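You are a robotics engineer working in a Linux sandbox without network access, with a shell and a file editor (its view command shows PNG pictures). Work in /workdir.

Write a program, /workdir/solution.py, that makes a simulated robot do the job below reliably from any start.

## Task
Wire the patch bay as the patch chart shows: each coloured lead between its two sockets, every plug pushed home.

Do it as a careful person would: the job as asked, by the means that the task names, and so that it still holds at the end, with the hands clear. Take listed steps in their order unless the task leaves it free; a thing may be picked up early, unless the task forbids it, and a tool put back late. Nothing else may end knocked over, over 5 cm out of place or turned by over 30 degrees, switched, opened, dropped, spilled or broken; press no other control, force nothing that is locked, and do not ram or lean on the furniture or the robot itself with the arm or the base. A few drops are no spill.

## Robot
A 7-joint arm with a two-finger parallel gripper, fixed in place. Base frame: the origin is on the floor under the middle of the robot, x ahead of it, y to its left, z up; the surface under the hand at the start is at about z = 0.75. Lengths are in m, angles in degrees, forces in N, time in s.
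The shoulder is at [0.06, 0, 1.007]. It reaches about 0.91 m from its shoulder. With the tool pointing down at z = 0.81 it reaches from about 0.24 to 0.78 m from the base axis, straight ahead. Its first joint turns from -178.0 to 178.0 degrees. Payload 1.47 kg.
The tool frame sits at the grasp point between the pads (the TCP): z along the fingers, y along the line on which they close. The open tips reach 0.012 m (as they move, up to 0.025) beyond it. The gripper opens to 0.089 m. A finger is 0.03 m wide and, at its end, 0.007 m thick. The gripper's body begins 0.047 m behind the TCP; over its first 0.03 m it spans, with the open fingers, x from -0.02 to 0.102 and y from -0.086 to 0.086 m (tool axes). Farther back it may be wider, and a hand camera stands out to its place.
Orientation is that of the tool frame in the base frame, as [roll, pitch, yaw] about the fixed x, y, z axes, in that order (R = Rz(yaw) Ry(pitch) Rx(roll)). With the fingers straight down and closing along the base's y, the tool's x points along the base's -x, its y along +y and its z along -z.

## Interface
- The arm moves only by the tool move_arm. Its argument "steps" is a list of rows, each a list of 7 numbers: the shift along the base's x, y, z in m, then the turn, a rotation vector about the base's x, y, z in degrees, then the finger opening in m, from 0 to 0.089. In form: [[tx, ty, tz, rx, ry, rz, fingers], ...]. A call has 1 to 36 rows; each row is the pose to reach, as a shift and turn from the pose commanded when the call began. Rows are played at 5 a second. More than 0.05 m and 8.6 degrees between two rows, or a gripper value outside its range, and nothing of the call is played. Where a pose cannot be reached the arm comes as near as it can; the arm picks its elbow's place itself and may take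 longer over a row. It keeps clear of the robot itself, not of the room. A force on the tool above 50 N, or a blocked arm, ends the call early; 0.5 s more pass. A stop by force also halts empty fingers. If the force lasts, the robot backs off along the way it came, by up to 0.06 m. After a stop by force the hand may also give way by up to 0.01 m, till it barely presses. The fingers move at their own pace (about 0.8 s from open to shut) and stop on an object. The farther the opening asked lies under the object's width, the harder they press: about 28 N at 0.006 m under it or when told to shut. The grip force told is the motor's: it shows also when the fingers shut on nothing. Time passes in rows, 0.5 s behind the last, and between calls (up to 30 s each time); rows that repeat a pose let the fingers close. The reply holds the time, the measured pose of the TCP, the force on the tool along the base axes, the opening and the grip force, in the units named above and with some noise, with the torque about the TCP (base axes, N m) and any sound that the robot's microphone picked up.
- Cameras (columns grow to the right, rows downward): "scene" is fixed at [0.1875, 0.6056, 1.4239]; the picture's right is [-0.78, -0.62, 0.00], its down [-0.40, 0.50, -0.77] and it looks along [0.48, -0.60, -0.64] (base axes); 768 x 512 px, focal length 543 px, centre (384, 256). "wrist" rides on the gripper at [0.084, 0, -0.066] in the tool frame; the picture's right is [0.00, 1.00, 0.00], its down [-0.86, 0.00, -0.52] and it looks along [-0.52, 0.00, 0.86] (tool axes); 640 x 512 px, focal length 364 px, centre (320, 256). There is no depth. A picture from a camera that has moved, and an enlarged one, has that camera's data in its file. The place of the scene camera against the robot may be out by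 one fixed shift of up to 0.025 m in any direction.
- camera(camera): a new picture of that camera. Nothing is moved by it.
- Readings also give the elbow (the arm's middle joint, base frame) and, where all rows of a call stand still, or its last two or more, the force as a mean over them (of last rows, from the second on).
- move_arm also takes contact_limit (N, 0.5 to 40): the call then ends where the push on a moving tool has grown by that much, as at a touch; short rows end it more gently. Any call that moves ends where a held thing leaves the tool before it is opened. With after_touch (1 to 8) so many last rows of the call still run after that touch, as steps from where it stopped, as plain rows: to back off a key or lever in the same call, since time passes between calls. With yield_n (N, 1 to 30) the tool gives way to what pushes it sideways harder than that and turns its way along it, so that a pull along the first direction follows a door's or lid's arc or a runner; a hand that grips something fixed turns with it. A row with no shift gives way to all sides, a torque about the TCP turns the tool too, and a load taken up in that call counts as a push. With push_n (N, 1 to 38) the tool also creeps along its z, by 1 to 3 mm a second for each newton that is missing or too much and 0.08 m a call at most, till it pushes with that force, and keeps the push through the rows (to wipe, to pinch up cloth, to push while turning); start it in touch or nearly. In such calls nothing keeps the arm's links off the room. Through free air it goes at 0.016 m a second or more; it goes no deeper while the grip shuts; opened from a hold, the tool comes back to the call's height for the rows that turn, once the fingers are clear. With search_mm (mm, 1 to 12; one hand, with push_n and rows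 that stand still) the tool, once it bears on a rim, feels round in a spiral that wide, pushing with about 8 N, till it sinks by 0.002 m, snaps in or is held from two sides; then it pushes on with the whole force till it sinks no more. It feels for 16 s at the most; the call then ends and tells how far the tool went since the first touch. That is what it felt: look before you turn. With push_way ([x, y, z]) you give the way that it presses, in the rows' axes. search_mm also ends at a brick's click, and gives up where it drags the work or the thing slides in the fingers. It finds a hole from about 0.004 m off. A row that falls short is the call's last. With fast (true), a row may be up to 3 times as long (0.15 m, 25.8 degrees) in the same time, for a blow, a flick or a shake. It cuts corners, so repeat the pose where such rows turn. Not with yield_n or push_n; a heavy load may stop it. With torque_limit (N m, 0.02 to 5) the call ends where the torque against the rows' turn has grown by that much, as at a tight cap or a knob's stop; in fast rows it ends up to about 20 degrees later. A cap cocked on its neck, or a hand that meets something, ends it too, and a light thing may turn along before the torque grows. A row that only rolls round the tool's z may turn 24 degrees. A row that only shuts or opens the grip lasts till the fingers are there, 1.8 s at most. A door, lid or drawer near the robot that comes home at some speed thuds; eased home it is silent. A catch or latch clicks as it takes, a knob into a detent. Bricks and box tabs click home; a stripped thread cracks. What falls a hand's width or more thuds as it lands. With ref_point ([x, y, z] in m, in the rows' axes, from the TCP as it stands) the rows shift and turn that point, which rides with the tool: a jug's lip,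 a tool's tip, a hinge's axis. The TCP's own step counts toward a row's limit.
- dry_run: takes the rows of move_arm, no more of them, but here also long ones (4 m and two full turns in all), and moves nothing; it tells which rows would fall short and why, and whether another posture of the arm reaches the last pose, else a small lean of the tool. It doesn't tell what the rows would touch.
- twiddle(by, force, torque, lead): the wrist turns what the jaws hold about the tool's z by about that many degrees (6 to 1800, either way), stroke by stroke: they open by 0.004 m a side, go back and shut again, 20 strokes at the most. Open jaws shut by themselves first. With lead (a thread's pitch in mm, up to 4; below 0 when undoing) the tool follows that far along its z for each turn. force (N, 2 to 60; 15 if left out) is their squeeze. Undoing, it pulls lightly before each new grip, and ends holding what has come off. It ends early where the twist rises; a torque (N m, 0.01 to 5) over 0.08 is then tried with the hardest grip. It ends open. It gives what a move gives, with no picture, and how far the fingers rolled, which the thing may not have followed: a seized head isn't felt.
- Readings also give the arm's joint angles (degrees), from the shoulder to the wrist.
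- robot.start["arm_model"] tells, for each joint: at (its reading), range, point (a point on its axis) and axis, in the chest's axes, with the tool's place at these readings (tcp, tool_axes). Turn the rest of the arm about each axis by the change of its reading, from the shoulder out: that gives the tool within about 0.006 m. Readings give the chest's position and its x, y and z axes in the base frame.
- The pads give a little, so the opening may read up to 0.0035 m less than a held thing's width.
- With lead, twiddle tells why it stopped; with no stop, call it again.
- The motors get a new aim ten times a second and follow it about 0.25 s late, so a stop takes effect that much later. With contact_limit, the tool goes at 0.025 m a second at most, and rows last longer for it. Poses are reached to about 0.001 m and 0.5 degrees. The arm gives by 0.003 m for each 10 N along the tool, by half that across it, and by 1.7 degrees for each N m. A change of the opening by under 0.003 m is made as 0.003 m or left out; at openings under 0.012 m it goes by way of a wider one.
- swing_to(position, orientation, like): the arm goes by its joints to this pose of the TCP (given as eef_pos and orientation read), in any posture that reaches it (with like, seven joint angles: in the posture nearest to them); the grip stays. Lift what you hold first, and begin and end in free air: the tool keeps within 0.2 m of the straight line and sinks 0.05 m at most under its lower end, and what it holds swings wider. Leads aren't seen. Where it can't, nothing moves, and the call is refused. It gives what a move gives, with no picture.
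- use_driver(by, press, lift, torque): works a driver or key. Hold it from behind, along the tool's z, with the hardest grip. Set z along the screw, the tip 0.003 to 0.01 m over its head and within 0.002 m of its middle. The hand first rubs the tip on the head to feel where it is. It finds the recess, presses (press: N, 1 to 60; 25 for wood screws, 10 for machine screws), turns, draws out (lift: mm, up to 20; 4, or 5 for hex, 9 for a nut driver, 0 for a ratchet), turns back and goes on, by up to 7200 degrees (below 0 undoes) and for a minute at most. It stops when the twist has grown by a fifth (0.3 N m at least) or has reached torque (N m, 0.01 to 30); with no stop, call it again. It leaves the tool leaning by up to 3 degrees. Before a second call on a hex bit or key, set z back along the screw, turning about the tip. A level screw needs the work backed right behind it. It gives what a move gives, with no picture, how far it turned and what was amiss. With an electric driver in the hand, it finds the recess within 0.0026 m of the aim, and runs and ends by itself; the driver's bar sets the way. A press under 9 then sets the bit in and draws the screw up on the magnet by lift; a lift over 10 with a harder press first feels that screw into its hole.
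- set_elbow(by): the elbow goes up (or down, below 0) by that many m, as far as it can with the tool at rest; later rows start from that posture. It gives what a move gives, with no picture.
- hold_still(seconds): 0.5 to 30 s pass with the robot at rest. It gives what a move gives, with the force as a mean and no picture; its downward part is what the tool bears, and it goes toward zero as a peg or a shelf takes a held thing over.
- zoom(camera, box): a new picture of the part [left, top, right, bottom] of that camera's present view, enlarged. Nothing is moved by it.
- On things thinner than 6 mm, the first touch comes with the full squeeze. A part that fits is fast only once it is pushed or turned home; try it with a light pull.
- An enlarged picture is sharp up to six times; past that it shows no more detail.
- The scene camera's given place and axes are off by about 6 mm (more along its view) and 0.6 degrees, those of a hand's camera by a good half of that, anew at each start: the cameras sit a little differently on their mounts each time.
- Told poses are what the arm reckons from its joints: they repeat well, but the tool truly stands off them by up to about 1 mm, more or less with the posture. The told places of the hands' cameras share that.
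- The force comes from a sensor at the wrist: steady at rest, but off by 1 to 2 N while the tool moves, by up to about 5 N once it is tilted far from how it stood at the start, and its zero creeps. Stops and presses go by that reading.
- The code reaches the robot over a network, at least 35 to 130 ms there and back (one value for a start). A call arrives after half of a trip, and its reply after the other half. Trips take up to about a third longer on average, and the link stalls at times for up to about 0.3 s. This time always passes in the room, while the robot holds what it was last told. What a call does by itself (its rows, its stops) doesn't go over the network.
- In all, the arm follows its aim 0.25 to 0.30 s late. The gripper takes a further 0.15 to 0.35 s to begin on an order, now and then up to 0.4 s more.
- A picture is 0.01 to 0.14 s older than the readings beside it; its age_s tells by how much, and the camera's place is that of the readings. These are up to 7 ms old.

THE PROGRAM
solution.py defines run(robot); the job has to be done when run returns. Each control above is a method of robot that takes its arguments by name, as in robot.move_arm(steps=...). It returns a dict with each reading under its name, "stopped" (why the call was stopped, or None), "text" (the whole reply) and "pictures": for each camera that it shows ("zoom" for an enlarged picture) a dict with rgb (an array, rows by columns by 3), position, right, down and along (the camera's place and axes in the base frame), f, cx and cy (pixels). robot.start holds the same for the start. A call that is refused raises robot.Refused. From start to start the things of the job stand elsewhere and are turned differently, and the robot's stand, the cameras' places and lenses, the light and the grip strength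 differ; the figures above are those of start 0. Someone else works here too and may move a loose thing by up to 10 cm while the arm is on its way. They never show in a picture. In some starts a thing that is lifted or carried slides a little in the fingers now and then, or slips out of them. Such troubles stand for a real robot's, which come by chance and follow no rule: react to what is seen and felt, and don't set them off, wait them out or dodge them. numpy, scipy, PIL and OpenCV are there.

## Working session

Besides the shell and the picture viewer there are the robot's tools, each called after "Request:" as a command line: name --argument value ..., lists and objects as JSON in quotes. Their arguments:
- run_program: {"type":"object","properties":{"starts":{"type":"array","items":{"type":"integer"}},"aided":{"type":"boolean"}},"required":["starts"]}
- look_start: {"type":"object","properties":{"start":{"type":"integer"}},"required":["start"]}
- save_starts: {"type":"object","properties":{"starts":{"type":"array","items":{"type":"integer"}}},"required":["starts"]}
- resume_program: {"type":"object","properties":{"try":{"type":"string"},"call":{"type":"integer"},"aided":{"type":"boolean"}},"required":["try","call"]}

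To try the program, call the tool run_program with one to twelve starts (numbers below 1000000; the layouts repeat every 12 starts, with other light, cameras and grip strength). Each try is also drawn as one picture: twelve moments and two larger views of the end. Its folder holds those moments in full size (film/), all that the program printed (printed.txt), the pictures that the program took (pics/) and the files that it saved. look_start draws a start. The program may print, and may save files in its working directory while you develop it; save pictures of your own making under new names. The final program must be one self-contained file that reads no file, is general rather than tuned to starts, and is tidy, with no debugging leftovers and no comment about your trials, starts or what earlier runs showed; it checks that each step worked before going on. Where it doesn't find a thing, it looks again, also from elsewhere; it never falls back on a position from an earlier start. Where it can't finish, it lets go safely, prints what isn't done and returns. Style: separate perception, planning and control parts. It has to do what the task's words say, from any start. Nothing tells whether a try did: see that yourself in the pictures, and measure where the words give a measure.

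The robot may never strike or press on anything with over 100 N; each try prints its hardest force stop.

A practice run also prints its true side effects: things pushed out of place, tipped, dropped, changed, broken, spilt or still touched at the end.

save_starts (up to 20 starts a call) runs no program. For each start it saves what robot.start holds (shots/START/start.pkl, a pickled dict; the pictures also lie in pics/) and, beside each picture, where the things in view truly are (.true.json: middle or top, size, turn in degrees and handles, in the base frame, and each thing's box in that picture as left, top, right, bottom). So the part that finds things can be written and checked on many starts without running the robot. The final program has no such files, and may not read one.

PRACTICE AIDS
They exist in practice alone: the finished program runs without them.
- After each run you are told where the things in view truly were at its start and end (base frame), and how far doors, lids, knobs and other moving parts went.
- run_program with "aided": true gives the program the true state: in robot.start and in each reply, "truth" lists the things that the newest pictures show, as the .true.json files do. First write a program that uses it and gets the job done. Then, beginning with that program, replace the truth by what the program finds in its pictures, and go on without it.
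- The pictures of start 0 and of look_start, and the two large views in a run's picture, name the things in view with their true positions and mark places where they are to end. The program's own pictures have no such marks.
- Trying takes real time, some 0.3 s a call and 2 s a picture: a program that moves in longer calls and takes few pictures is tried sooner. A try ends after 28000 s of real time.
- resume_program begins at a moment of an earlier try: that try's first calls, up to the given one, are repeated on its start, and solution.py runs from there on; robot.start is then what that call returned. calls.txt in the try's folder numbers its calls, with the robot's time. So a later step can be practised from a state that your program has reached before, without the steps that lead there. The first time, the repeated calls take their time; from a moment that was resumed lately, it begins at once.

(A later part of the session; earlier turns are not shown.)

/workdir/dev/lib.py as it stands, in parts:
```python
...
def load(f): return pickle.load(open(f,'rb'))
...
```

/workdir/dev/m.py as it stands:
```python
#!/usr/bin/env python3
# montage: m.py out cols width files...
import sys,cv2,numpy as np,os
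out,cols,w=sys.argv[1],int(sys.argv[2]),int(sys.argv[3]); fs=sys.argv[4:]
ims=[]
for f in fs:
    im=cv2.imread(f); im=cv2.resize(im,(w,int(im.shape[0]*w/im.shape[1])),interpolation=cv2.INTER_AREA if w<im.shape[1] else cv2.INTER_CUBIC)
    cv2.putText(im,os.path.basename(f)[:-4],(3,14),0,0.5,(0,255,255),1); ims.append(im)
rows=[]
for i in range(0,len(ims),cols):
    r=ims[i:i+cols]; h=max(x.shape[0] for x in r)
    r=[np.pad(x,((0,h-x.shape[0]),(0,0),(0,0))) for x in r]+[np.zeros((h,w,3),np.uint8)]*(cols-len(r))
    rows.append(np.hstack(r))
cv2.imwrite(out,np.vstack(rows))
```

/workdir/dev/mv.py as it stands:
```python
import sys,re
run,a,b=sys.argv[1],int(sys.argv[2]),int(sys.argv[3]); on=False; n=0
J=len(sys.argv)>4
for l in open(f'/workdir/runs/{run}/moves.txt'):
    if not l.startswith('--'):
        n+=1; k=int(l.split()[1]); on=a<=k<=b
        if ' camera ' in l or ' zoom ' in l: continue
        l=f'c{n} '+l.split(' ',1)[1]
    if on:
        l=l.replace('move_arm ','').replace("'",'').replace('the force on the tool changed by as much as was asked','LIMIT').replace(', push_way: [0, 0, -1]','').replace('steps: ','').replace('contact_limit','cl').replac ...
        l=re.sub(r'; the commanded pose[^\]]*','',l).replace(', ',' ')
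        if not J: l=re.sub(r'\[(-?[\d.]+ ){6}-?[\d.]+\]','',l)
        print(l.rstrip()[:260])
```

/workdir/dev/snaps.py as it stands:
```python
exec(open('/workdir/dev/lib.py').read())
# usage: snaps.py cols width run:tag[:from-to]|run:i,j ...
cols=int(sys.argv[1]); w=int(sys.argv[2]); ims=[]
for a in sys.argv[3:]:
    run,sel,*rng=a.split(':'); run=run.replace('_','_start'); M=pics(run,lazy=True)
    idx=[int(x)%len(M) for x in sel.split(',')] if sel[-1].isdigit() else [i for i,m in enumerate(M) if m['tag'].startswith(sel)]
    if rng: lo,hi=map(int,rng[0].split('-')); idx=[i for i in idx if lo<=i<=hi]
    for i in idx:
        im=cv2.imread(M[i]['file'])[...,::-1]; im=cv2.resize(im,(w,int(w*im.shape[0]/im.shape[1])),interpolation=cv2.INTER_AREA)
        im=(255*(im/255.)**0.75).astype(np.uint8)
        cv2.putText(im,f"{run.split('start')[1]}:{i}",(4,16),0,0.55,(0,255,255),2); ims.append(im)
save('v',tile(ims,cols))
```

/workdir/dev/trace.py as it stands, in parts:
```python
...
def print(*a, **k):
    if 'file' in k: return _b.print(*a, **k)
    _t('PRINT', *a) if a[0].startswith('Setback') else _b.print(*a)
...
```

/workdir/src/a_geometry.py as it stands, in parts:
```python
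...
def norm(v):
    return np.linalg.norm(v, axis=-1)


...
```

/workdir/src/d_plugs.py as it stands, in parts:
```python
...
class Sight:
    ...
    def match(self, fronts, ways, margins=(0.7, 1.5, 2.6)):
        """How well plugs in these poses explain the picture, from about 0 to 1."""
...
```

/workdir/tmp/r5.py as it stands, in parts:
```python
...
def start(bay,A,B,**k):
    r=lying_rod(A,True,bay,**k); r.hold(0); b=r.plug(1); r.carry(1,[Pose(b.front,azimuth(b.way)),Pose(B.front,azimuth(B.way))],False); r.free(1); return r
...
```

View /workdir/tmp/v.png

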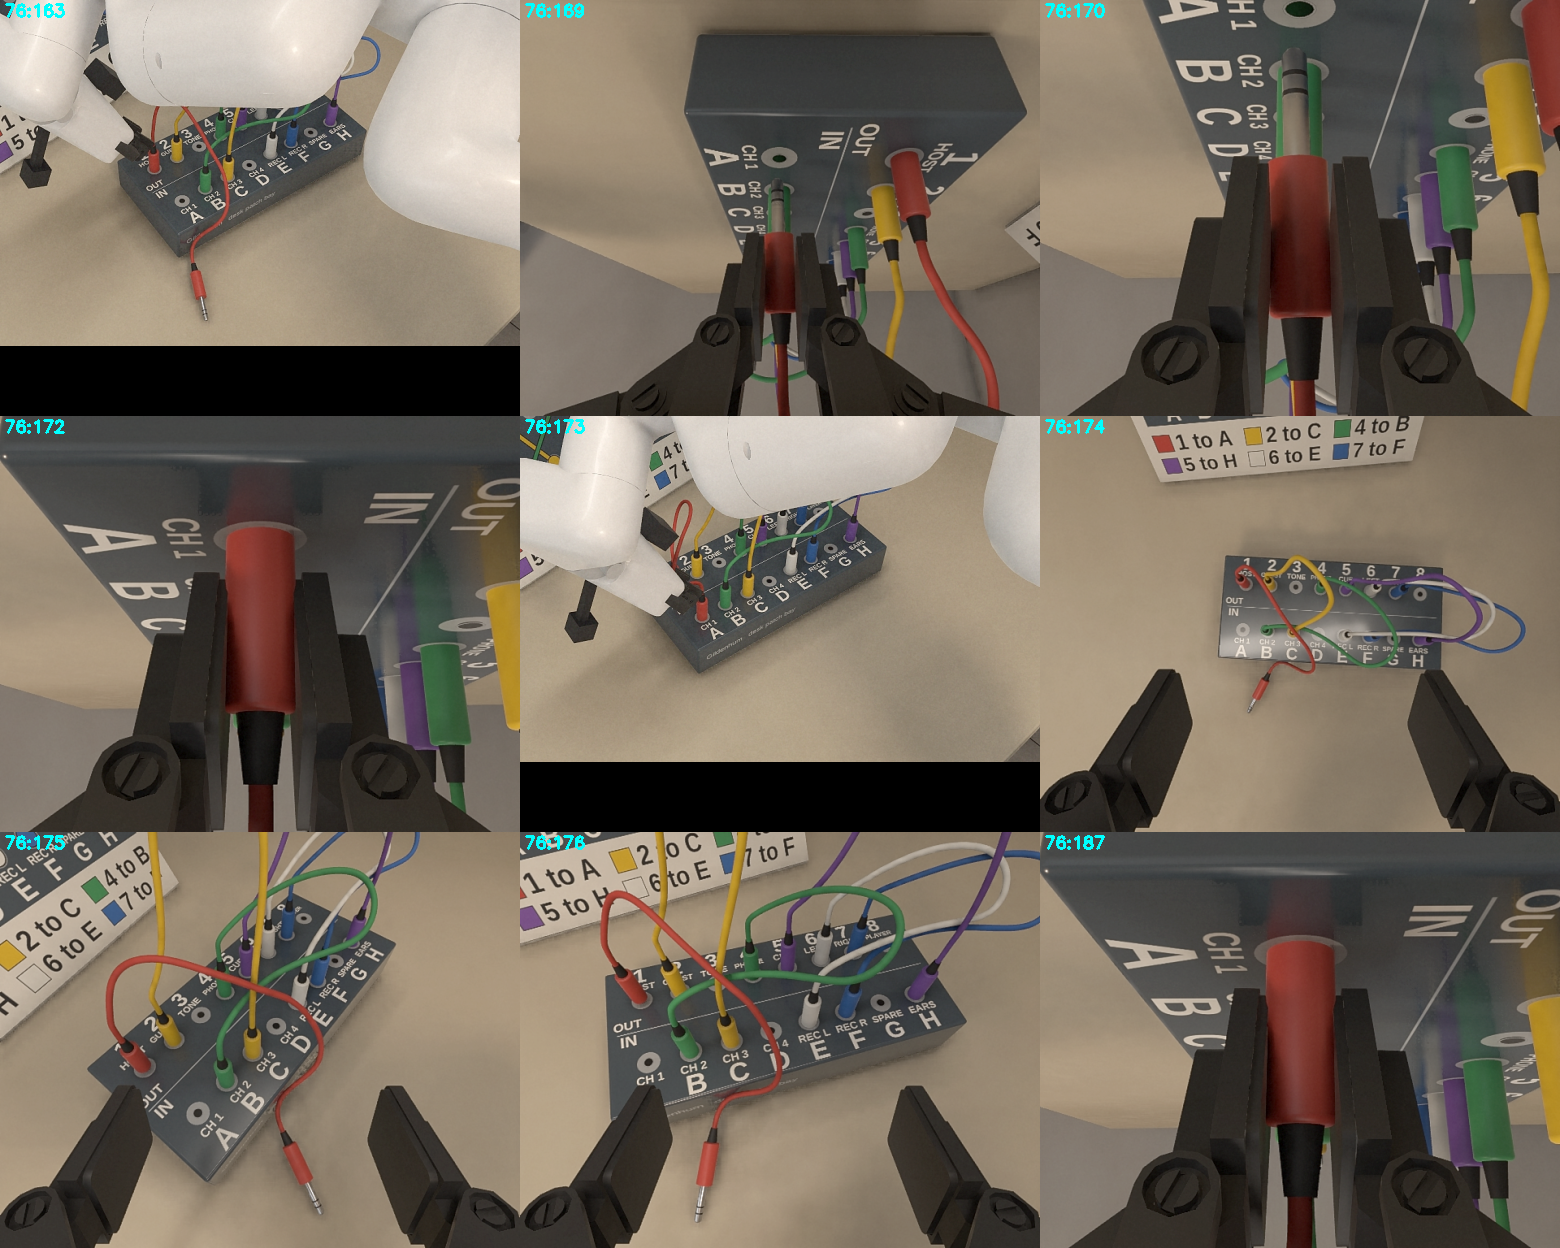

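```bash
cd /workdir && ls runs/030_start79; for s in 72 73 74 75 76 77 78 79 80 81 82 83; do echo == $s; python3 dev/mv.py 030_start$s 0 999 | grep -E "heard: .*(pop|thud)" | cut -c1-150; grep "refine_bay -> F" runs/030_start$s/trace.txt | python3 -c "
import sys,re
last=None
for l in sys.stdin:
    v=[float(x) for x in re.findall(r'-?\d+\.\d*',l)]
    if last is None or abs(v[0]-last[0])+abs(v[1]-last[1])>0.004 or abs(v[3]-last[3])>1: print('  ',l.strip()); last=v
"; done; grep -h "standing_height" runs/030*/trace.txt | awk '{print $NF}' | sort | uniq -c
```

```text
calls.txt
film
film.png
meta.pkl
moves.txt
pics
printed.txt
solution.py
state111.pkl
state151.pkl
state172.pkl
state202.pkl
state239.pkl
state261.pkl
state291.pkl
state32.pkl
state327.pkl
state355.pkl
state377.pkl
state415.pkl
state455.pkl
state462.pkl
state488.pkl
state518.pkl
state53.pkl
state555.pkl
state577.pkl
state608.pkl
state645.pkl
state666.pkl
state697.pkl
state746.pkl
state779.pkl
state83.pkl
trace.txt
== 72
   #0    refine_bay -> F([ 0.6217 -0.0504  0.8001] -6.6)
   #8    refine_bay -> F([ 0.6227 -0.0536  0.8047] -6.5)
== 73
   #0    refine_bay -> F([ 0.5678 -0.0407  0.8072] 2.0)
== 74
   #0    refine_bay -> F([0.5638 0.0591 0.8006] 11.9)
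   #8    refine_bay -> F([0.5609 0.054  0.8042] 12.2)
== 75
   #0    refine_bay -> F([ 0.6041 -0.0594  0.808 ] -4.9)
   #19    refine_bay -> F([ 0.6108 -0.0622  0.8053] -2.1)
   #36    refine_bay -> F([ 0.5447 -0.0597  0.8053] -2.1)
   #37    refine_bay -> F([ 0.6112 -0.0626  0.8053] -2.1)
== 76
c634 173 {19} [0.4385 -0.0007 1.0788] [179.8 -20.1 0.0] [0.8 0.4 0.0] 0.0204  [heard: pop thud]
   #0    refine_bay -> F([ 0.5842 -0.0504  0.8025] -5.9)
   #174    refine_bay -> F([ 0.5757 -0.0473  0.8051] -3.0)
== 77
   #0    refine_bay -> F([ 0.5478 -0.0438  0.7984] 3.0)
   #8    refine_bay -> F([ 0.5519 -0.0416  0.8058] 3.3)
== 78
   #0    refine_bay -> F([ 0.6417 -0.0614  0.8067] 0.2)
   #10    refine_bay -> F([ 0.6378 -0.0643  0.8051] -0.1)
== 79
c458 127 swing_to {position: [0.44 0.0 1.08] like:  orientation: [-180.0 -20.0 0.0]} [0.4401 -0.0003 1.0799] [-180.0 -20.0 -0.1] [0.1 -0.2 -0.6] 0.020
   #0    refine_bay -> F([0.5516 0.0491 0.8004] -2.0)
   #93    refine_bay -> F([0.5408 0.0481 0.8048] -5.2)
   #129    refine_bay -> F([ 0.532  -0.0009  0.805 ] -2.7)
== 80
   #0    refine_bay -> F([ 0.5349 -0.0536  0.8109] 2.6)
   #8    refine_bay -> F([ 0.5388 -0.0521  0.8049] 2.7)
== 81
c220 51 {8} [0.3675 -0.1759 1.0418] [179.8 -25.1 -45.0] [-0.3 -0.3 -0.3] 0.0256  [mf: [-0.51 -0.09 -0.08] heard: thud]
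c317 74 {23 cl: 22.0} [0.6427 -0.2536 0.8806] [-179.8 35.2 93.7] [-0.4 -0.1 -0.3] 0.0137  [mf: [-0.37 -0.16 -0.4] heard: pop]
c430 100 {23 cl: 22.0} [0.6418 -0.2546 0.8798] [180.0 35.0 93.6] [-0.9 -0.2 -0.6] 0.0137  [mf: [-0.92 -0.21 -0.53] heard: pop]
c669 155 {23 cl: 22.0} [0.6395 -0.2178 0.8812] [179.9 34.8 93.5] [-1.1 -0.5 -0.3] 0.0141  [mf: [-1.04 -0.5 -0.24] heard: pop]
c752 175 {21} [0.3371 -0.2025 1.0385] [-179.7 -25.0 0.1] [-0.6 -0.7 0.2] 0.0204  [mf: [-0.68 -0.62 0.44] heard: thud]
   #0    refine_bay -> F([ 0.6114 -0.1625  0.8068] 0.5)
   #20    refine_bay -> F([ 0.6042 -0.1666  0.8053] 3.7)
== 82
   #0    refine_bay -> F([0.5778 0.0424 0.7977] 4.1)
   #8    refine_bay -> F([0.5758 0.0445 0.804 ] 4.0)
   #28    refine_bay -> F([0.5096 0.0394 0.8042] 3.9)
   #29    refine_bay -> F([0.5755 0.044  0.8038] 4.0)
== 83
   #0    refine_bay -> F([0.653  0.0023 0.8123] -2.6)
   #10    refine_bay -> F([0.6545 0.0099 0.8061] -2.5)
     97 0.0000
      2 0.0050
      9 None
```

```bash
cd /workdir && python3 dev/mv.py 030_start79 89 93 | cut -c1-230; echo ...; python3 dev/mv.py 030_start79 120 128 | cut -c1-230;  python3 dev/snaps.py 3 520 030_79:85,91,92,93,102,116,126,127,129
```

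```text
--    held 3 [ 1.8 -0.  -0.1] 0.3 s28
c315 89 {6 cl: 8} [0.4986 -0.0765 0.8637] [179.9 27.7 173.0] [-0.3 -0.3 -0.4] 0.0135  [mf: [-0.14 -0.47 -0.43]]
c316 89 {3 push_n: 10.57 search_mm: 4} [0.4851 -0.0737 0.8363] [179.8 33.4 174.7] [8.9 1.0 -2.5] 0.0135  [mf: [-1.05 0.13 7.73] the tool went since the first touch: [-0.0143 0.0018 -0.0147]]
--    held 2 [-1.3 -0.  -6.3] 0.4 s28
c318 90 {15 cl: 15} [0.4955 -0.0758 0.8715] [179.9 26.6 173.2] [-0.2 -0.6 -0.4] 0.0135  [mf: [-0.31 -0.65 -0.45]]
--    refine_bay -> None
-- SETBACK the sockets are not where they were [insert_second insert enter take_aim needed]
-- PRINT Setback: the sockets are not where they were.
-- recover
c321 92 {16 cl: 7} [0.49 -0.0728 0.8832] [178.0 24.1 170.6] [-0.2 -0.9 -0.2] 0.0135  [out of reach approached as far as the arm can: row 2 (row 2: joint 3 5 at its end (1 is at the shoulder); short by 0.009 m and 5.0 degrees)]
c322 92 {3} [0.4898 -0.0728 0.8832] [178.2 23.9 170.7] [0.0 -0.7 -0.2] 0.0205  [mf: [-0.07 -0.84 -0.13]]
c323 92 {6 cl: 8} [0.4651 -0.0705 0.9376] [178.2 24.0 170.7] [0.2 -0.4 -0.4] 0.0205
c324 92 {4 cl: 8} [0.4654 -0.0709 1.0601] [178.2 23.9 170.7] [0.3 -0.5 -0.5] 0.0205
c325 92 {23} [0.44 0.0004 1.08] [-179.8 -20.2 -0.1] [0.2 -0.5 -0.2] 0.0205
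-- straighten H([0.44 0.   1.08] 0 20)
c326 92 swing_to {position: [0.44 0.0 1.08] like:  orientation: [-180.0 -20.0 0.0]} [0.4397 0.0003 1.0799] [179.8 -20.0 0.3] [0.3 -0.4 -0.3] 0.0205
c327 92 {1} [0.4397 0.0003 1.0798] [179.7 -20.0 0.3] [0.3 -0.3 -0.4] 0.0205  [mf: [0.33 -0.4 -0.28]]
-- STATE 327
c328 92 {1} [0.4402 -0.0003 1.0799] [-179.9 -20.3 -0.3] [0.3 -0.6 -0.2] 0.0205
-- find_bay
c329 92 {4} [0.4999 0.0001 1.12] [-179.6 -35.0 -0.4] [0.3 -0.6 -0.6] 0.0205  [mf: [0.94 -0.52 -0.23]]
c330 92 {3} [0.4999 0.0001 1.12] [-179.6 -35.0 -0.4] [0.4 -0.4 -0.6] 0.0888  [mf: [0.35 -0.51 -0.59]]
--    refine_bay -> F([0.5408 0.0481 0.8048] -5.2)
c332 93 {6} [0.4147 -0.0745 1.0403] [-179.7 -25.1 -0.2] [0.2 -0.4 -0.5] 0.0888  [mf: [-0.17 -0.6 -0.62]]
...
c428 120 {4} [0.3742 0.0571 0.8126] [180.0 19.8 135.3] [-0.1 -0.4 -0.1] 0.0257  [mf: [0.24 -0.24 -0.45]]
c430 121 {15 cl: 5} [0.383 0.049 0.7797] [180.0 19.8 135.3] [0.0 0.0 -0.3] 0.0257
c431 121 {3} [0.3828 0.049 0.7796] [180.0 20.3 135.3] [0.1 -0.2 -0.1] 0.0139  [mf: [0.12 -0.19 -0.19]]
c432 121 {8 cl: 7} [0.3613 0.0816 0.7917] [179.9 14.6 97.7] [0.0 -0.1 0.0] 0.0135
c433 121 {5 cl: 5} [0.3619 0.0816 0.7795] [179.9 14.6 97.8] [0.4 -0.2 0.1] 0.0135
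c434 121 {3} [0.3619 0.0816 0.7796] [179.9 14.6 97.8] [0.3 -0.1 0.1] 0.0188  [mf: [0.38 -0.16 0.08]]
c435 121 {12 cl: 7} [0.3645 0.0625 0.7795] [179.5 -52.9 98.1] [1.0 -0.8 0.0] 0.0188
c436 121 {1 cl: 5} [0.3645 0.0621 0.7784] [179.7 -52.9 97.9] [0.7 -1.0 0.3] 0.0188
c437 121 {3} [0.3646 0.0621 0.7785] [179.6 -53.1 98.1] [0.6 -0.8 2.6] 0.0135  [mf: [0.53 -0.88 1.88]]
-- REGRIP 3 [-2.6 -0.  -7.4] 9.6 s27
c439 122 {21 cl: 7} [0.4801 -0.072 0.8749] [179.9 27.4 169.8] [-0.2 -0.3 -0.8] 0.0135
--    refine_bay -> F([0.54   0.0477 0.805 ] -5.0)
--    held 3 [ 1.6 -0.  -0.2] 0.6 s28
c442 124 {6 cl: 8} [0.4813 -0.0726 0.8644] [179.7 28.0 169.7] [-0.2 -0.3 -0.5] 0.0135  [mf: [-0.05 -0.38 -0.53]]
c443 124 {3 push_n: 10.47 search_mm: 4} [0.4778 -0.0709 0.8418] [179.7 32.4 169.2] [0.6 0.0 1.2] 0.0135  [mf: [-1.35 0.3 5.83] the tool went since the first touch: [-0.0039 0.0009 -0.0113] stopped in row 3: it sank and bears again
--    held 2 [-0.5 -0.  -0. ] 0.1 s28
-- note_standing 15 purple 0.0118
c445 125 {3} [0.4777 -0.0709 0.8416] [-179.9 32.3 169.4] [0.2 -0.4 -0.6] 0.0205  [mf: [0.48 -0.34 -0.27]]
c446 125 {9 cl: 7} [0.496 -0.075 0.8515] [179.9 34.8 -176.1] [-0.2 -0.8 -0.9] 0.0205
c447 125 {3} [0.496 -0.0748 0.8515] [179.9 34.8 -176.1] [0.0 -0.7 -0.7] 0.0205  [mf: [-0.03 -0.66 -0.77]]
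c448 125 {3} [0.496 -0.0748 0.8515] [179.9 34.8 -176.1] [0.1 -0.3 -0.7] 0.0139  [mf: [0.02 -0.49 -0.68]]
c449 125 {14 push_n: 22.23 yield_n: 1} [0.4961 -0.0744 0.8405] [-179.8 35.0 -175.7] [0.0 0.3 22.4] 0.0139  [mf: [-1.32 0.52 17.12] heard: snap]
c450 125 {8 push_n: 1.0 yield_n: 1} [0.4961 -0.0743 0.8406] [-179.8 35.0 -175.8] [2.1 -0.5 2.1] 0.0139  [mf: [2.57 -1.2 3.22]]
--    held 2 [ 3.6  0.  -2. ] 0.3 s35
-- HEIGHT 15 0.4
c452 126 {3} [0.4948 -0.0743 0.8394] [-179.8 35.0 -175.8] [0.0 -0.4 -0.5] 0.0205  [mf: [0.62 -0.53 0.1]]
c453 126 {7 cl: 8} [0.4607 -0.0758 0.8889] [-179.8 35.0 -175.7] [0.3 -0.2 -0.8] 0.0205
c455 127 {1} [0.4608 -0.0761 0.8888] [-179.8 34.9 -175.8] [0.4 -0.5 -0.8] 0.0205  [mf: [0.33 -0.39 -0.82]]
-- STATE 455
c456 127 {25} [0.4597 -0.0728 0.9009] [179.5 31.2 172.3] [0.0 -0.5 -0.2] 0.0205  [out of reach approached as far as the arm can: row 2 (row 2: joint 1 5 at its end (1 is at the shoulder); short by 0.004 m and 3.0 degrees)]
c457 127 {5} [0.4587 -0.0663 0.9182] [178.7 31.4 172.1] [0.2 -0.2 -0.6] 0.0208  [out of reach approached as far as the arm can: row 1 (row 1: joint 1 5 at its end (1 is at the shoulder); short by 0.021 m and 1.0 degrees)]
-- straighten H([0.44 0.   1.08] 0 20)
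c458 127 swing_to {position: [0.44 0.0 1.08] like:  orientation: [-180.0 -20.0 0.0]} [0.4401 -0.0003 1.0799] [-180.0 -20.0 -0.1] [0.1 -0.2 -0.6] 0.0205  [heard: pop]
c459 127 {12} [0.3334 0.3812 1.039] [-180.0 -24.9 0.0] [0.2 -0.3 -0.5] 0.0205  [mf: [0.04 0.33 -0.6]]
c460 127 {3} [0.3335 0.381 1.0389] [-179.9 -24.9 0.0] [0.1 -0.4 -0.6] 0.0888  [mf: [0.15 -0.29 -0.53]]
--    find -> [P([0.4068 0.3534 0.7561] az-167 dr0 [1.04]) P([0.3988 0.3986 0.756 ] az-166 dr0 [1.03])]
c462 128 {1} [0.3335 0.381 1.0389] [-179.9 -24.9 0.0] [0.2 -0.3 -0.6] 0.0888  [mf: [0.15 -0.31 -0.55]]
-- STATE 462
c463 128 {10} [0.4395 0.0009 1.0801] [-180.0 -20.0 0.1] [0.3 -0.2 -0.6] 0.0888
c464 128 {9} [0.3932 0.2681 1.0408] [-180.0 -24.9 0.0] [0.3 -0.3 -0.6] 0.0888  [mf: [0.14 -0.01 -0.54]]
```

View /workdir/tmp/v.png

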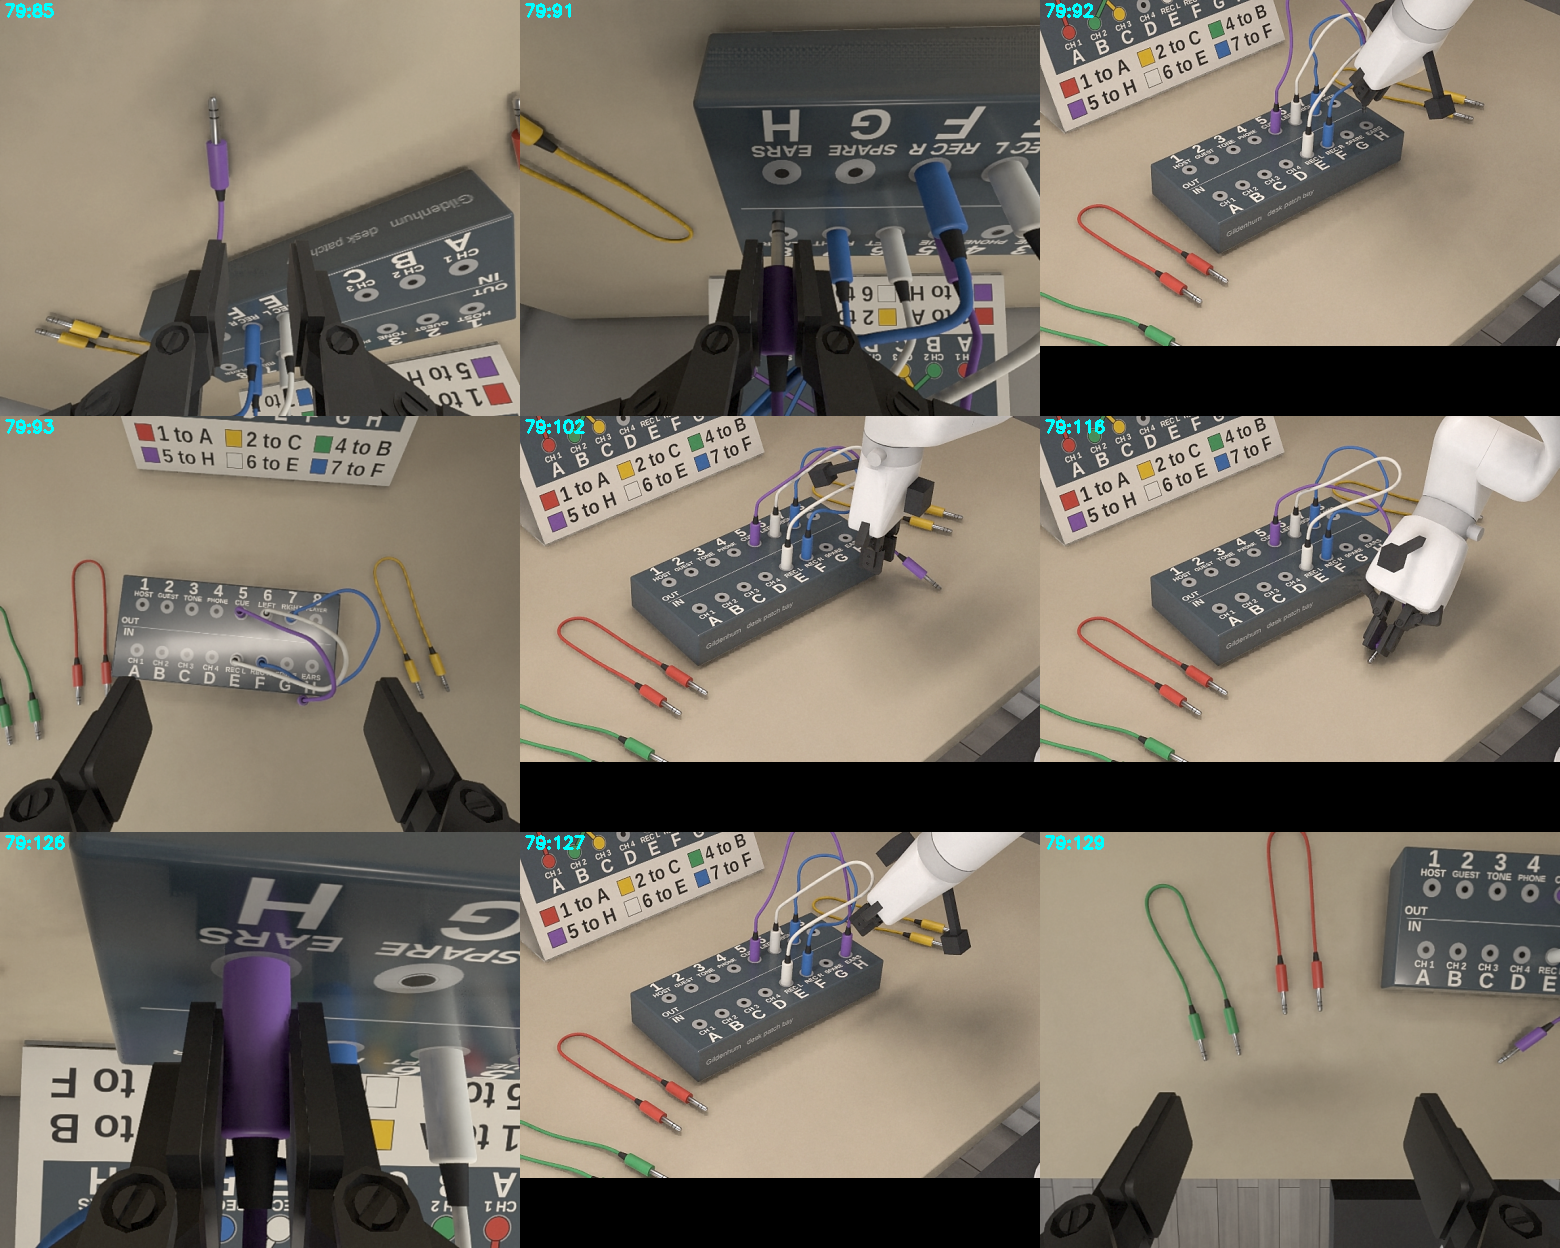

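```bash
cd /workdir && python3 - <<'E'
import pickle,glob
s=pickle.load(open(sorted(glob.glob('shots/*/start.pkl'))[0],'rb'))
am=s['arm_model']; print(am if not isinstance(am,dict) else '\n'.join(f'{k}: {v}' for k,v in am.items()))
E
cat dev/log.py | head -60; sed -n 1,3p runs/030_start79/moves.txt | cut -c1-600
```

```text
at: [76.29, -46.84, -43.2, 120.79, -30.25, 96.11, -140.07]
range: [[-175.0, 175.0], [-116.0, 118.0], [-175.0, 175.0], [-3.0, 181.0], [-175.0, 175.0], [-95.0, 178.0], [-175.0, 175.0]]
point: [[0.06, 0.0, 0.0], [0.06, 0.0, 0.0], [0.0093, -0.2076, 0.2004], [0.0505, -0.1907, 0.2283], [0.3308, -0.0061, 0.3315], [0.3308, -0.0061, 0.3315], [0.3891, 0.0426, 0.2345]]
axis: [[0.0, 0.0, 1.0], [-0.9715, 0.2371, 0.0], [-0.1729, -0.7087, 0.684], [-0.5971, 0.6277, 0.4994], [0.7614, 0.6395, 0.1066], [-0.643, 0.7659, -0.0018], [0.0012, -0.0013, -1.0]]
slides: [False, False, False, False, False, False, False]
tcp: [0.3893, 0.0424, 0.0847]
tool_axes: [[-1.0, -0.0014, -0.0012], [-0.0014, 1.0, -0.0013], [0.0012, -0.0013, -1.0]]


# ---- dev logging ----
import pickle as _pk
class _Spy:
    def __init__(s, robot):
        s._r = robot; s.start = robot.start; s.Refused = robot.Refused; s.meta = []; s.n = 0; s.tag = ''; s.extra = {}; s.last = robot.start; s.truth = None
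        s.log = open('moves.txt', 'w')
    def __getattr__(s, name):
        f = getattr(s._r, name)
        def call(**kw):
            try: r = f(**kw)
            except s.Refused as e: _t('REFUSED', name, str(e)[:90]); raise
            finally: s.n += 1
            if r.get('eef_pos') is not None: s.last = r
            if r.get('pictures'):
                pc = {k: v for k, v in list(r['pictures'].values())[0].items() if k != 'rgb'}
                pc.update({k: s.last.get(k) for k in ('eef_pos', 'orientation', 'grip_width', 'time_s')}, truth=r.get('truth'), tag=s.tag, **s.extra)
                s.meta.append(pc); _pk.dump(s.meta, open('meta.pkl', 'wb')); s.truth = r.get('truth')
            opts = {k: (len(v) if k == 'steps' else np.round(v, 3).tolist() if not isinstance(v, str) else v) for k, v in kw.items()}
            odd = [l for l in r['text'].split('\n') if l and not l.startswith(('time_s', 'eef_pos', 'orient', 'contact_f', 'moment', 'grip_w', 'grasp_f', 'joint', 'elbow', 'chest'))]
            print(r.get('time_s'), len(s.meta) - 1, name, opts, *(r.get(k) for k in ('eef_pos', 'orientation', 'contact_force', 'grip_width', 'joint angles')), odd or '', file=s.log, flush=True)
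            return r
        return call
_run = run
def run(robot):
    global SPY
    SPY = _Spy(robot); _run(SPY)
5.2 -1 move_arm {'steps': 23} [0.4404, 0.0003, 1.0799] [179.9, -20.1, 0.1] [-0.1, -0.1, -0.1] 0.0888 [11.5, -35.8, -8.8, 136.5, -7.4, 59.1, 6.1] 
-- straighten H([0.44 0.   1.08] 0 20)
6.3 -1 swing_to {'position': [0.44, 0.0, 1.08], 'like': [0.0, -10.0, 0.0, 115.0, 0.0, 80.0, 0.0], 'orientation': [-180.0, -20.0, 0.0]} [0.44, -0.0002, 1.0797] [179.9, -20.0, 0.1] [-0.1, -0.1, -0.3] 0.0888 [0.0, -35.4, 0.0, 136.6, 0.0, 58.8, 0.0] 
```

```bash
cd /workdir && cat > tmp/j.py <<'E'
import re,sys,glob
for run in sorted(glob.glob(f'runs/{sys.argv[1]}_start*')):
    print('==',run); prev=None; ent=None
    for l in open(run+'/moves.txt'):
        if l.startswith('--'):
            m=re.match(r'-- HEIGHT (\d+)',l)
            if m and m[1] in sys.argv[2].split(','): print(m[1],'E',ent,'| P',prev)
            continue
        v=re.findall(r'\[([-\d., e]+)\]',l.split('}')[-1])
        if len(v)>=4:
            o=eval(v[1]); prev=f"{[round(x,2) for x in eval(v[0])[:2]]} p{o[1]:.0f} y{o[2]%360:.0f} {[round(x) for x in eval(v[3])]}".replace(', ',' ')
            if 'search_mm' in l: ent=prev
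E
python3 tmp/j.py 030 15,10
```

```text
== runs/030_start72
15 E [0.56 -0.17] p33 y163 [-52 15 24 134 -72 -1 -122] | P [0.58 -0.17] p35 y178 [-75 26 45 132 -62 -2 -154]
10 E [0.58 0.0] p31 y179 [-35 13 28 137 -58 2 -131] | P [0.6 0.0] p35 y179 [-20 16 11 129 -92 -2 -97]
== runs/030_start73
15 E [0.52 -0.17] p30 y172 [-98 27 68 139 -77 10 -136] | P [0.54 -0.17] p35 y188 [-101 41 69 136 -74 10 -162]
10 E [0.52 0.01] p29 y186 [-94 42 88 145 -91 30 -123] | P [0.54 0.01] p34 y186 [-89 44 82 142 -104 26 -113]
== runs/030_start74
15 E [0.54 -0.08] p30 y187 [-97 37 78 140 -79 19 -143] | P [0.56 -0.08] p35 y187 [-91 37 70 137 -93 12 -131]
10 E [0.5 0.09] p31 y197 [-85 39 87 147 -96 25 -118] | P [0.52 0.1] p35 y197 [-80 40 82 144 -106 24 -110]
== runs/030_start75
== runs/030_start76
15 E [0.52 -0.17] p29 y165 [-106 33 81 139 -82 24 -126] | P [0.54 -0.17] p34 y180 [-103 42 72 136 -86 16 -144]
10 E [0.54 0.01] p32 y179 [-51 8 40 144 -74 -1 -116] | P [0.56 0.01] p34 y179 [-45 13 36 136 -101 1 -91]
== runs/030_start77
15 E [0.52 -0.16] p26 y108 [-7 6 -6 133 -42 34 -86] | P [0.53 -0.17] p25 y123 [-11 8 -7 136 -44 22 -102]
10 E [0.5 0.01] p36 y188 [52 -5 -64 159 -40 -14 -160] | P [0.51 0.01] p35 y189 [139 -4 -146 157 -25 -16 -170]
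== runs/030_start78
15 E [0.59 -0.19] p27 y170 [-76 27 52 127 -52 14 -153] | P [0.6 -0.19] p35 y185 [-84 41 58 124 -64 10 -166]
10 E [0.59 -0.01] p31 y185 [-55 17 46 136 -54 3 -145] | P [0.6 -0.01] p34 y185 [-36 19 24 131 -72 -4 -128]
== runs/030_start79
15 E [0.48 -0.07] p32 y169 [-19 2 -3 142 -124 -8 -66] | P [0.5 -0.07] p35 y184 [-78 14 58 134 -156 -8 -51]
10 E [0.49 0.05] p29 y182 [-12 -3 10 156 -52 -4 -132] | P [0.5 0.05] p36 y182 [-20 4 19 140 -131 -2 -53]
15 E [0.47 -0.12] p34 y167 [8 0 -33 161 -27 -16 -164] | P [0.49 -0.12] p35 y182 [-6 10 -32 144 -84 -26 -127]
== runs/030_start80
== runs/030_start81
== runs/030_start82
15 E [0.53 -0.08] p36 y169 [11 5 -21 154 -3 -15 -175] | P [0.55 -0.08] p35 y200 [-37 21 9 122 -118 -25 -104]
10 E [0.52 0.09] p36 y189 [-27 7 28 137 -123 -2 -65] | P [0.54 0.1] p35 y189 [-20 11 22 135 -110 -1 -79]
== runs/030_start83
15 E [0.6 -0.11] p33 y167 [-21 14 4 135 -33 -3 -150] | P [0.62 -0.11] p35 y182 [-53 24 33 131 -42 -3 -164]
10 E [0.61 0.07] p29 y182 [2 15 2 134 -24 3 -154] | P [0.62 0.07] p35 y182 [18 19 -17 133 -34 -8 -143]
```

```bash
cd /workdir && cat > tmp/j2.py <<'E'
import re,sys,glob,pickle,numpy as np
from scipy.spatial.transform import Rotation as R
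am=pickle.load(open(sorted(glob.glob('shots/*/start.pkl'))[0],'rb'))['arm_model']
def fk(q):
    p=np.array(am['tcp']); A=np.array(am['tool_axes']).T
    for k in range(6,-1,-1):
        r=R.from_rotvec(np.array(am['axis'][k])*(q[k]-am['at'][k]),degrees=True).as_matrix(); o=np.array(am['point'][k])
        p=o+r@(p-o); A=r@A
    return p+[0,0,1.007],A
if __name__=='__main__':
  for run in sorted(glob.glob(f'runs/{sys.argv[1]}_start*')):
    print('==',run); prev=None
    for l in open(run+'/moves.txt'):
        if l.startswith('--'): continue
        v=re.findall(r'\[([-\d., e]+)\]',l.split('}')[-1])
        if len(v)>=4:
            o=eval(v[1]); q=np.array(eval(v[3])); p=np.array(eval(v[0]))
            if 'out of reach' in l: print('  OOR',l.split()[1],p.round(2),round(o[2]%360),q.round())
            if 'swing_to' in l:
                path=np.array([fk(pq+(q-pq)*t)[0] for t in np.linspace(0,1,21)]); d=path-np.linspace(path[0],path[-1],21)
                if pp[2]<0.98 : print('  swing',l.split()[1],pp.round(2),pq.round(),'dev',np.linalg.norm(d,axis=1).max().round(2),'zmin',path[:,2].min().round(2))
            pq,pp=q,p
E
python3 tmp/j2.py 030; grep -E "^[0-9.]+ 12[567] " runs/030_start79/moves.txt | sed -E 's/.*\} //' | cut -c1-135
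```

```text
== runs/030_start72
== runs/030_start73
  OOR 70 [ 0.59 -0.53  0.88] 16 [-49.  73.  -6.  20.  24.  79. -70.]
  OOR 71 [ 0.57 -0.54  0.93] 16 [-52.  68.   1.  21.  18.  84. -69.]
== runs/030_start74
== runs/030_start75
== runs/030_start76
== runs/030_start77
== runs/030_start78
  OOR 69 [ 0.58 -0.55  0.88] 13 [-50.  72.  -7.  23.  26.  78. -69.]
  OOR 70 [ 0.56 -0.55  0.93] 13 [-56.  64.  11.  28.   8.  80. -66.]
  OOR 178 [ 0.51 -0.15  0.93] 34 [-175.  -47.  116.  120.  -81.  -94.   39.]
  OOR 178 [ 0.51 -0.15  0.94] 34 [-175.  -46.  115.  120.  -82.  -95.   39.]
== runs/030_start79
  OOR 92 [ 0.49 -0.07  0.88] 171 [ 161.   -7. -173.  121. -175.  -28.   -7.]
  OOR 127 [ 0.46 -0.07  0.9 ] 172 [-172.    5.  160.  133. -176.  -20.   -8.]
  OOR 127 [ 0.46 -0.07  0.92] 172 [-175.    7.  163.  132. -176.  -23.   -7.]
  swing 127 [ 0.46 -0.07  0.92] [-175.    7.  163.  132. -176.  -23.   -7.] dev 0.15 zmin 0.89
== runs/030_start80
== runs/030_start81
  OOR 57 [ 0.45 -0.3   1.05] 106 [ -56.   61.   26.   22.   14.  144. -131.]
== runs/030_start82
== runs/030_start83
  OOR 136 [0.69 0.12 0.87] 77 [ 26.  75. -25.  19.  -7. 105. -62.]
  OOR 137 [0.69 0.12 0.87] 77 [ 26.  74. -25.  20.  -7. 105. -62.]
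  OOR 137 [0.69 0.12 0.89] 77 [ 26.  73. -25.  20.  -7. 106. -63.]
  OOR 189 [ 0.55 -0.1   0.94] 46 [-175.  -48.  122.  110.  -83.  -95.   41.]
  OOR 189 [ 0.54 -0.11  0.94] 46 [-175.  -47.  121.  111.  -84.  -95.   40.]
[0.4777, -0.0709, 0.8416] [-179.9, 32.3, 169.4] [0.2, -0.4, -0.6] 0.0205 [-17.7, 1.3, -4.5, 143.5, -119.4, -7.1, -70.2] ['mean force: [
[0.496, -0.075, 0.8515] [179.9, 34.8, -176.1] [-0.2, -0.8, -0.9] 0.0205 [-79.9, 12.8, 60.4, 132.9, -155.9, -10.1, -49.8] 
[0.496, -0.0748, 0.8515] [179.9, 34.8, -176.1] [0.0, -0.7, -0.7] 0.0205 [-79.9, 12.8, 60.4, 132.9, -155.9, -10.1, -49.8] ['mean force: 
[0.496, -0.0748, 0.8515] [179.9, 34.8, -176.1] [0.1, -0.3, -0.7] 0.0139 [-79.9, 12.8, 60.4, 132.9, -155.9, -10.1, -49.9] ['mean force: 
[0.4961, -0.0744, 0.8405] [-179.8, 35.0, -175.7] [0.0, 0.3, 22.4] 0.0139 [-77.5, 14.4, 58.1, 133.5, -156.4, -7.9, -50.4] ['mean force: 
[0.4961, -0.0743, 0.8406] [-179.8, 35.0, -175.8] [2.1, -0.5, 2.1] 0.0139 [-77.8, 14.3, 58.4, 133.6, -156.1, -7.8, -50.6] ['mean force: 
[0.4948, -0.0743, 0.8394] [-179.8, 35.0, -175.8] [0.0, -0.4, -0.5] 0.0205 [-78.6, 14.5, 59.1, 133.9, -156.3, -7.6, -50.6] ['mean force:
[0.4607, -0.0758, 0.8889] [-179.8, 35.0, -175.7] [0.3, -0.2, -0.8] 0.0205 [-132.3, 10.2, 110.9, 137.3, -158.1, -16.0, -47.5] 
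[0.4608, -0.0761, 0.8888] [-179.8, 34.9, -175.8] [0.4, -0.5, -0.8] 0.0205 [-132.2, 10.2, 110.8, 137.3, -158.0, -16.0, -47.5] ['mean for
[0.4597, -0.0728, 0.9009] [179.5, 31.2, 172.3] [0.0, -0.5, -0.2] 0.0205 [-172.5, 5.2, 160.2, 133.4, -176.2, -20.4, -8.4] ['out of reach
[0.4587, -0.0663, 0.9182] [178.7, 31.4, 172.1] [0.2, -0.2, -0.6] 0.0208 [-174.8, 7.2, 163.3, 132.4, -176.5, -23.2, -7.2] ['out of reach
[0.4401, -0.0003, 1.0799] [-180.0, -20.0, -0.1] [0.1, -0.2, -0.6] 0.0205 [-0.1, -35.3, 0.0, 136.5, 0.0, 58.8, 0.1] ['heard: pop']
[0.3334, 0.3812, 1.039] [-180.0, -24.9, 0.0] [0.2, -0.3, -0.5] 0.0205 [-0.7, -22.6, 56.6, 123.2, -2.1, 55.3, 57.1] ['mean force: [0.04,
[0.3335, 0.381, 1.0389] [-179.9, -24.9, 0.0] [0.1, -0.4, -0.6] 0.0888 [-0.6, -22.7, 56.6, 123.2, -2.1, 55.3, 57.1] ['mean force: [0.15,
```

```bash
cd /workdir && cat tmp/m.py dev/lib.py; cat src/b_bay.py | sed -n 1,129p
```

```text
exec(open('/workdir/dev/lib.py').read())
D=[]
for run in sorted(glob.glob('/workdir/runs/02[45]_start*')):
    M=pics(run,lazy=True)
    for i,m in enumerate(M):
        if m['tag']=='held' and m['marks']==3:
            pose=Pose.read(m,90); e=Plug(*m['expected']); T=[(c,d) for n,c,d in true_plugs(m['truth']) if norm(c-pose.to_base(e.front))<0.012]
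            if not T: continue
            m['rgb']=cv2.imread(m['file'])[...,::-1]; t=Plug(T[0][0],T[0][1]).inside(pose)
            D.append((run[-11:],i,Picture(m,m['mount']),pose,e,t))
print(len(D))
sl=lambda p:np.degrees(np.arctan2(p.way[0],p.way[2]))
def lat(p,t): return (p.tip-t.tip)@np.cross([0,1,0],t.way)*1000
src=open('/workdir/src/d_plugs.py').read()
S=np.array([sl(d[5]) for d in D])
def rep(name,R):
    L=np.array([lat(r,d[5]) if r else np.nan for r,d in zip(R,D)]); A=np.array([sl(r)-sl(d[5]) if r else np.nan for r,d in zip(R,D)])
    print(name,' || '.join(f'n{k.sum()} lat {np.nanmean(L[k]):.1f}±{np.nanstd(L[k]):.1f} max {np.nanmax(abs(L[k])):.1f} ang {np.nanmean(A[k]):.1f}±{np.nanstd(A[k]):.1f} max {np.nanmax(abs(A[k])):.1f}' for k in (S<38,(S>=38)&(S<49),S>=49)),np.isnan(L).sum())
ok=[k for k,d in enumerate(D) if not (d[0].endswith('64') and 133<d[1]<150)]; D=[D[k] for k in ok]; S=S[ok]
rep('expected',[d[4] for d in D])
for sig,lee in [(0.00015,'0.003, 0.002, 0.025'),(0.00025,'0.003, 0.002, 0.025'),(0.00025,'0.003, 0.001, 0.015'),(0.00035,'0.003, 0.001, 0.015')]:
    exec(src.replace('/ 0.00015',f'/ {sig}').replace('0.003, 0.002, 0.025',lee))
    rep(f'{sig} {lee}',[measure_held(d[2],d[3],Plug(d[4].front,d[4].way)) for d in D])
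import glob,pickle,sys,os,time
for f in sorted(glob.glob('/workdir/src/*.py')): exec(compile(open(f).read(),f,'exec'))
def load(f): return pickle.load(open(f,'rb'))
def save(name,rgb): cv2.imwrite(f'/workdir/tmp/{name}.png',np.ascontiguousarray(np.clip(rgb,0,255).astype(np.uint8)[...,::-1]) if rgb.ndim==3 else np.clip(rgb,0,255).astype(np.uint8))
def tile(ims,cols):
    h=max(i.shape[0] for i in ims); w=max(i.shape[1] for i in ims)
    ims=[np.dstack([i]*3) if i.ndim==2 else i for i in ims]
    ims=[np.pad(i,((0,h-i.shape[0]),(0,w-i.shape[1]),(0,0))) for i in ims]; ims+=[ims[0]*0]*(-len(ims)%cols)
    return np.vstack([np.hstack(ims[i:i+cols]) for i in range(0,len(ims),cols)])
np.set_printoptions(suppress=True,precision=4,linewidth=170)
def pics(run,lazy=False):
    run=run if '/' in run else '/workdir/runs/'+run
    meta=load(run+'/meta.pkl'); fs=sorted([f for f in glob.glob(run+'/pics/*.png') if not os.path.basename(f).startswith('000_')],key=lambda f:int(os.path.basename(f).split('_')[0]))
    if len(fs)!=len(meta): print('count mismatch',len(fs),len(meta))
    for m,f in zip(meta,fs): m['rgb']=None if lazy else cv2.imread(f)[...,::-1]; m['file']=f
    return meta
def scene(run):
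    import json
    d=json.load(open(f'/workdir/runs/{run}/pics/000_scene.json')); d['rgb']=cv2.imread(f'/workdir/runs/{run}/pics/000_scene.png')[...,::-1]; return d
def true_plugs(truth):
    out=[]
    for t in truth or []:
        if t['name'].endswith(' plug'):
            ti=np.radians(t.get('tilt',0)); d=heading(t['yaw']+90)*np.sin(ti)+UP*np.cos(ti); out.append((t['name'].split()[0],np.array(t['centre'])-0.008*d,-d))
    return out
NAMES=['red','yellow','green','purple','white','blue']
def draw(im,P,pl,col=(0,255,255),txt=None):
    side=unit(np.cross(pl.way,pl.front-P.origin))
    o=[(30,3.2),(0,3.2),(0,7),(-34,7),(-34,4),(-46,3)]; o=o+[(s,-w) for s,w in o[::-1]]
    px=P.project(np.array([pl.front+s/1e3*pl.way+w/1e3*side for s,w in o]))
    if np.abs(px).max()>5000: return
    cv2.polylines(im,[np.int32(px*16)],True,col,1,cv2.LINE_AA,4)
    if txt: cv2.putText(im,txt,tuple(np.int32(px[0])),0,0.45,col)
# ---------------------------------------------------------------------------
# Perception: the bay
# ---------------------------------------------------------------------------

SOCKET_NAMES = "12345678ABCDEFGH"
SOCKETS = np.array([[0.066 * (0.5 - row), 0.036 * (3.5 - column), 0.0] for row in (0, 1) for column in range(8)])
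HOLE_RADIUS, RING_RADIUS = 0.0036, 0.0098
BAY_HEIGHT = 0.055


class Bay(Frame):
    """The bay's top face: x towards the numbered row, y towards socket 1, z up."""

    @property
    def sockets(self):
        return self.to_base(SOCKETS)

    def moved(self, change):
        return Bay(self.origin + change[:3], Rotation.from_rotvec(change[3:]).as_matrix() @ self.axes)


def ring_likeness(grey, step):
    """How much each place of a plan view, `step` metres to the pixel, looks like a socket."""
    half = int(round((RING_RADIUS + 0.002) / step))
    radius = np.hypot(*np.mgrid[-half:half + 1, -half:half + 1]) * step
    inside = lambda edge: np.clip((edge - radius) / max(step, 0.0008) + 0.5, 0, 1)
    window = inside(RING_RADIUS + 0.0018)
    window /= window.sum()
    template = inside(RING_RADIUS) - 1.2 * inside(HOLE_RADIUS)
    template -= (template * window).sum()
    template /= np.sqrt((template ** 2 * window).sum())
    spread = cv2.filter2D(grey ** 2, -1, window) - cv2.filter2D(grey, -1, window) ** 2
    return cv2.filter2D(grey, -1, template * window) / np.sqrt(np.maximum(spread, 0) + 9.0)


def locate_bay(picture, free):
    """Search a whole picture for the pattern of the free sockets; None if they are not in it."""
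    step = 0.0015
    x, y = np.meshgrid(np.arange(0.25, 0.95, step), np.arange(-0.55, 0.55, step), indexing="ij")
    plane = np.stack([x, y, np.full_like(x, TABLE_Z + BAY_HEIGHT)], -1)
    score = ring_likeness(picture.sample(plane).mean(2, dtype=np.float32), step)
    score *= picture.contains(picture.project(plane), 4)
    score = cv2.GaussianBlur(ndimage.maximum_filter(np.maximum(score - 0.35, 0), 3), (0, 0), 0.8)
    peaks = np.argwhere((score == ndimage.maximum_filter(score, 9)) & (score > 0.15))
    peaks = peaks[np.argsort(-score[tuple(peaks.T)])[:12]]
    best, best_score = None, 0.6 + 0.1 * len(free)
    for yaw in np.arange(-60, 60, 0.75) if len(peaks) else []:
        axes = turn(UP, yaw)
        offsets = (SOCKETS[free] @ axes.T)[:, :2] / step
        centres = (peaks[:, None] - offsets).reshape(-1, 2)
        totals = sample(score, (centres[:, None] + offsets)[..., ::-1]).sum(1)
        if totals.max() > best_score:
            best_score = totals.max()
            best = Bay(plane[0, 0] + np.append(centres[totals.argmax()] * step, 0), axes)
    return best


def sight_sockets(picture, bay, reach):
    """The sockets that show within `reach` of where they are expected: (indices, pixels)."""
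    step = 0.0004
    inner = int(reach / step) + 1
    half = inner + int((RING_RADIUS + 0.002) / step)
    patch = np.dstack([*np.mgrid[-half:half + 1, -half:half + 1] * step, np.zeros((2 * half + 1,) * 2)])
    grey = picture.rgb.mean(2, dtype=np.float32)
    indices, pixels = [], []
    for index, socket in enumerate(SOCKETS):
        centre = bay.to_base(socket)
        if not picture.contains(picture.project(centre), abs(picture.f * RING_RADIUS / picture.depth(centre))):
            continue
        score = ring_likeness(picture.sample(bay.to_base(socket + patch), grey), step)
        score = score[half - inner:half + inner + 1, half - inner:half + inner + 1]
        i, j = np.unravel_index(score.argmax(), score.shape)
        if score[i, j] < 0.75 or min(i, j) == 0 or max(i, j) == 2 * inner:
            continue
        found = np.array([i + peak_offset(*score[i - 1:i + 2, j]), j + peak_offset(*score[i, j - 1:j + 2]), inner])
        indices.append(index)
        pixels.append(picture.project(bay.to_base(socket + (found - inner) * step)))
    return np.array(indices, int), np.array(pixels).reshape(-1, 2)


def peak_offset(before, at, after):
    return 0.5 * (before - after) / np.minimum(before - 2 * at + after, -1e-9)


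def calibrate(pictures, bay):
    """Fit the hand camera's mount and the bay's pose together to the sockets in several pictures.

    Each picture may be off by the arm's own small error. Gives (mount, bay), or None if they don't agree."""
    spread = np.r_[[0.012] * 3, [0.015] * 3, 1, 1, 0.003, 0.02, 0.02, 1, [0.0006] * 3 * len(pictures)]
    guess = np.zeros(len(spread))
    for reach in (0.014, 0.003):
        sightings = [sight_sockets(picture, bay.moved(guess[6:12]), reach) for picture in pictures]

        def misfit(x):
            sockets, errors = bay.moved(x[6:12]).sockets, [x / spread]
            for picture, (indices, pixels), slack in zip(pictures, sightings, x[12:].reshape(-1, 3)):
                picture.remount(x[:6])
                errors.append((picture.project(sockets[indices] + slack) - pixels).ravel() / 0.2)
            return np.concatenate(errors)

        guess = least_squares(misfit, guess, loss="soft_l1", f_scale=2, x_scale=0.003, max_nfev=60).x
        errors = np.abs(misfit(guess))
    if min(len(indices) for indices, _ in sightings) < 5 or np.percentile(errors, 90) > 2.5:
        return None
    return guess[:6], bay.moved(guess[6:12])


def refine_bay(picture, bay, reach=0.006):
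    """The bay's pose from the sockets that show near their expected places; None if too few do."""
    indices, pixels = sight_sockets(picture, bay, reach)
    if len(indices) == 0:
        return None
    spread = np.array([0.004, 0.004, 0.001, 0.004, 0.004, 0.02])

    def misfit(change):
        return np.r_[change / spread, (picture.project(bay.moved(change).sockets[indices]) - pixels).ravel() / 0.2]

    fit = least_squares(misfit, np.zeros(6), loss="soft_l1", x_scale=0.003)
    return bay.moved(fit.x) if np.median(np.abs(fit.fun[6:])) < 2 else None


def follow_bay(picture, bay, free):
    """The bay's pose: as it was, unless the picture shows its free sockets better elsewhere. None if they don't show."""
    options = [(-len(sight_sockets(picture, pose, 0.006)[0]) - credit, pose)
               for pose, credit in [(bay, 0.5), (locate_bay(picture, free), 0)] if pose]
    best = cheapest(options, -2.5)
    return best and refine_bay(picture, best)
```

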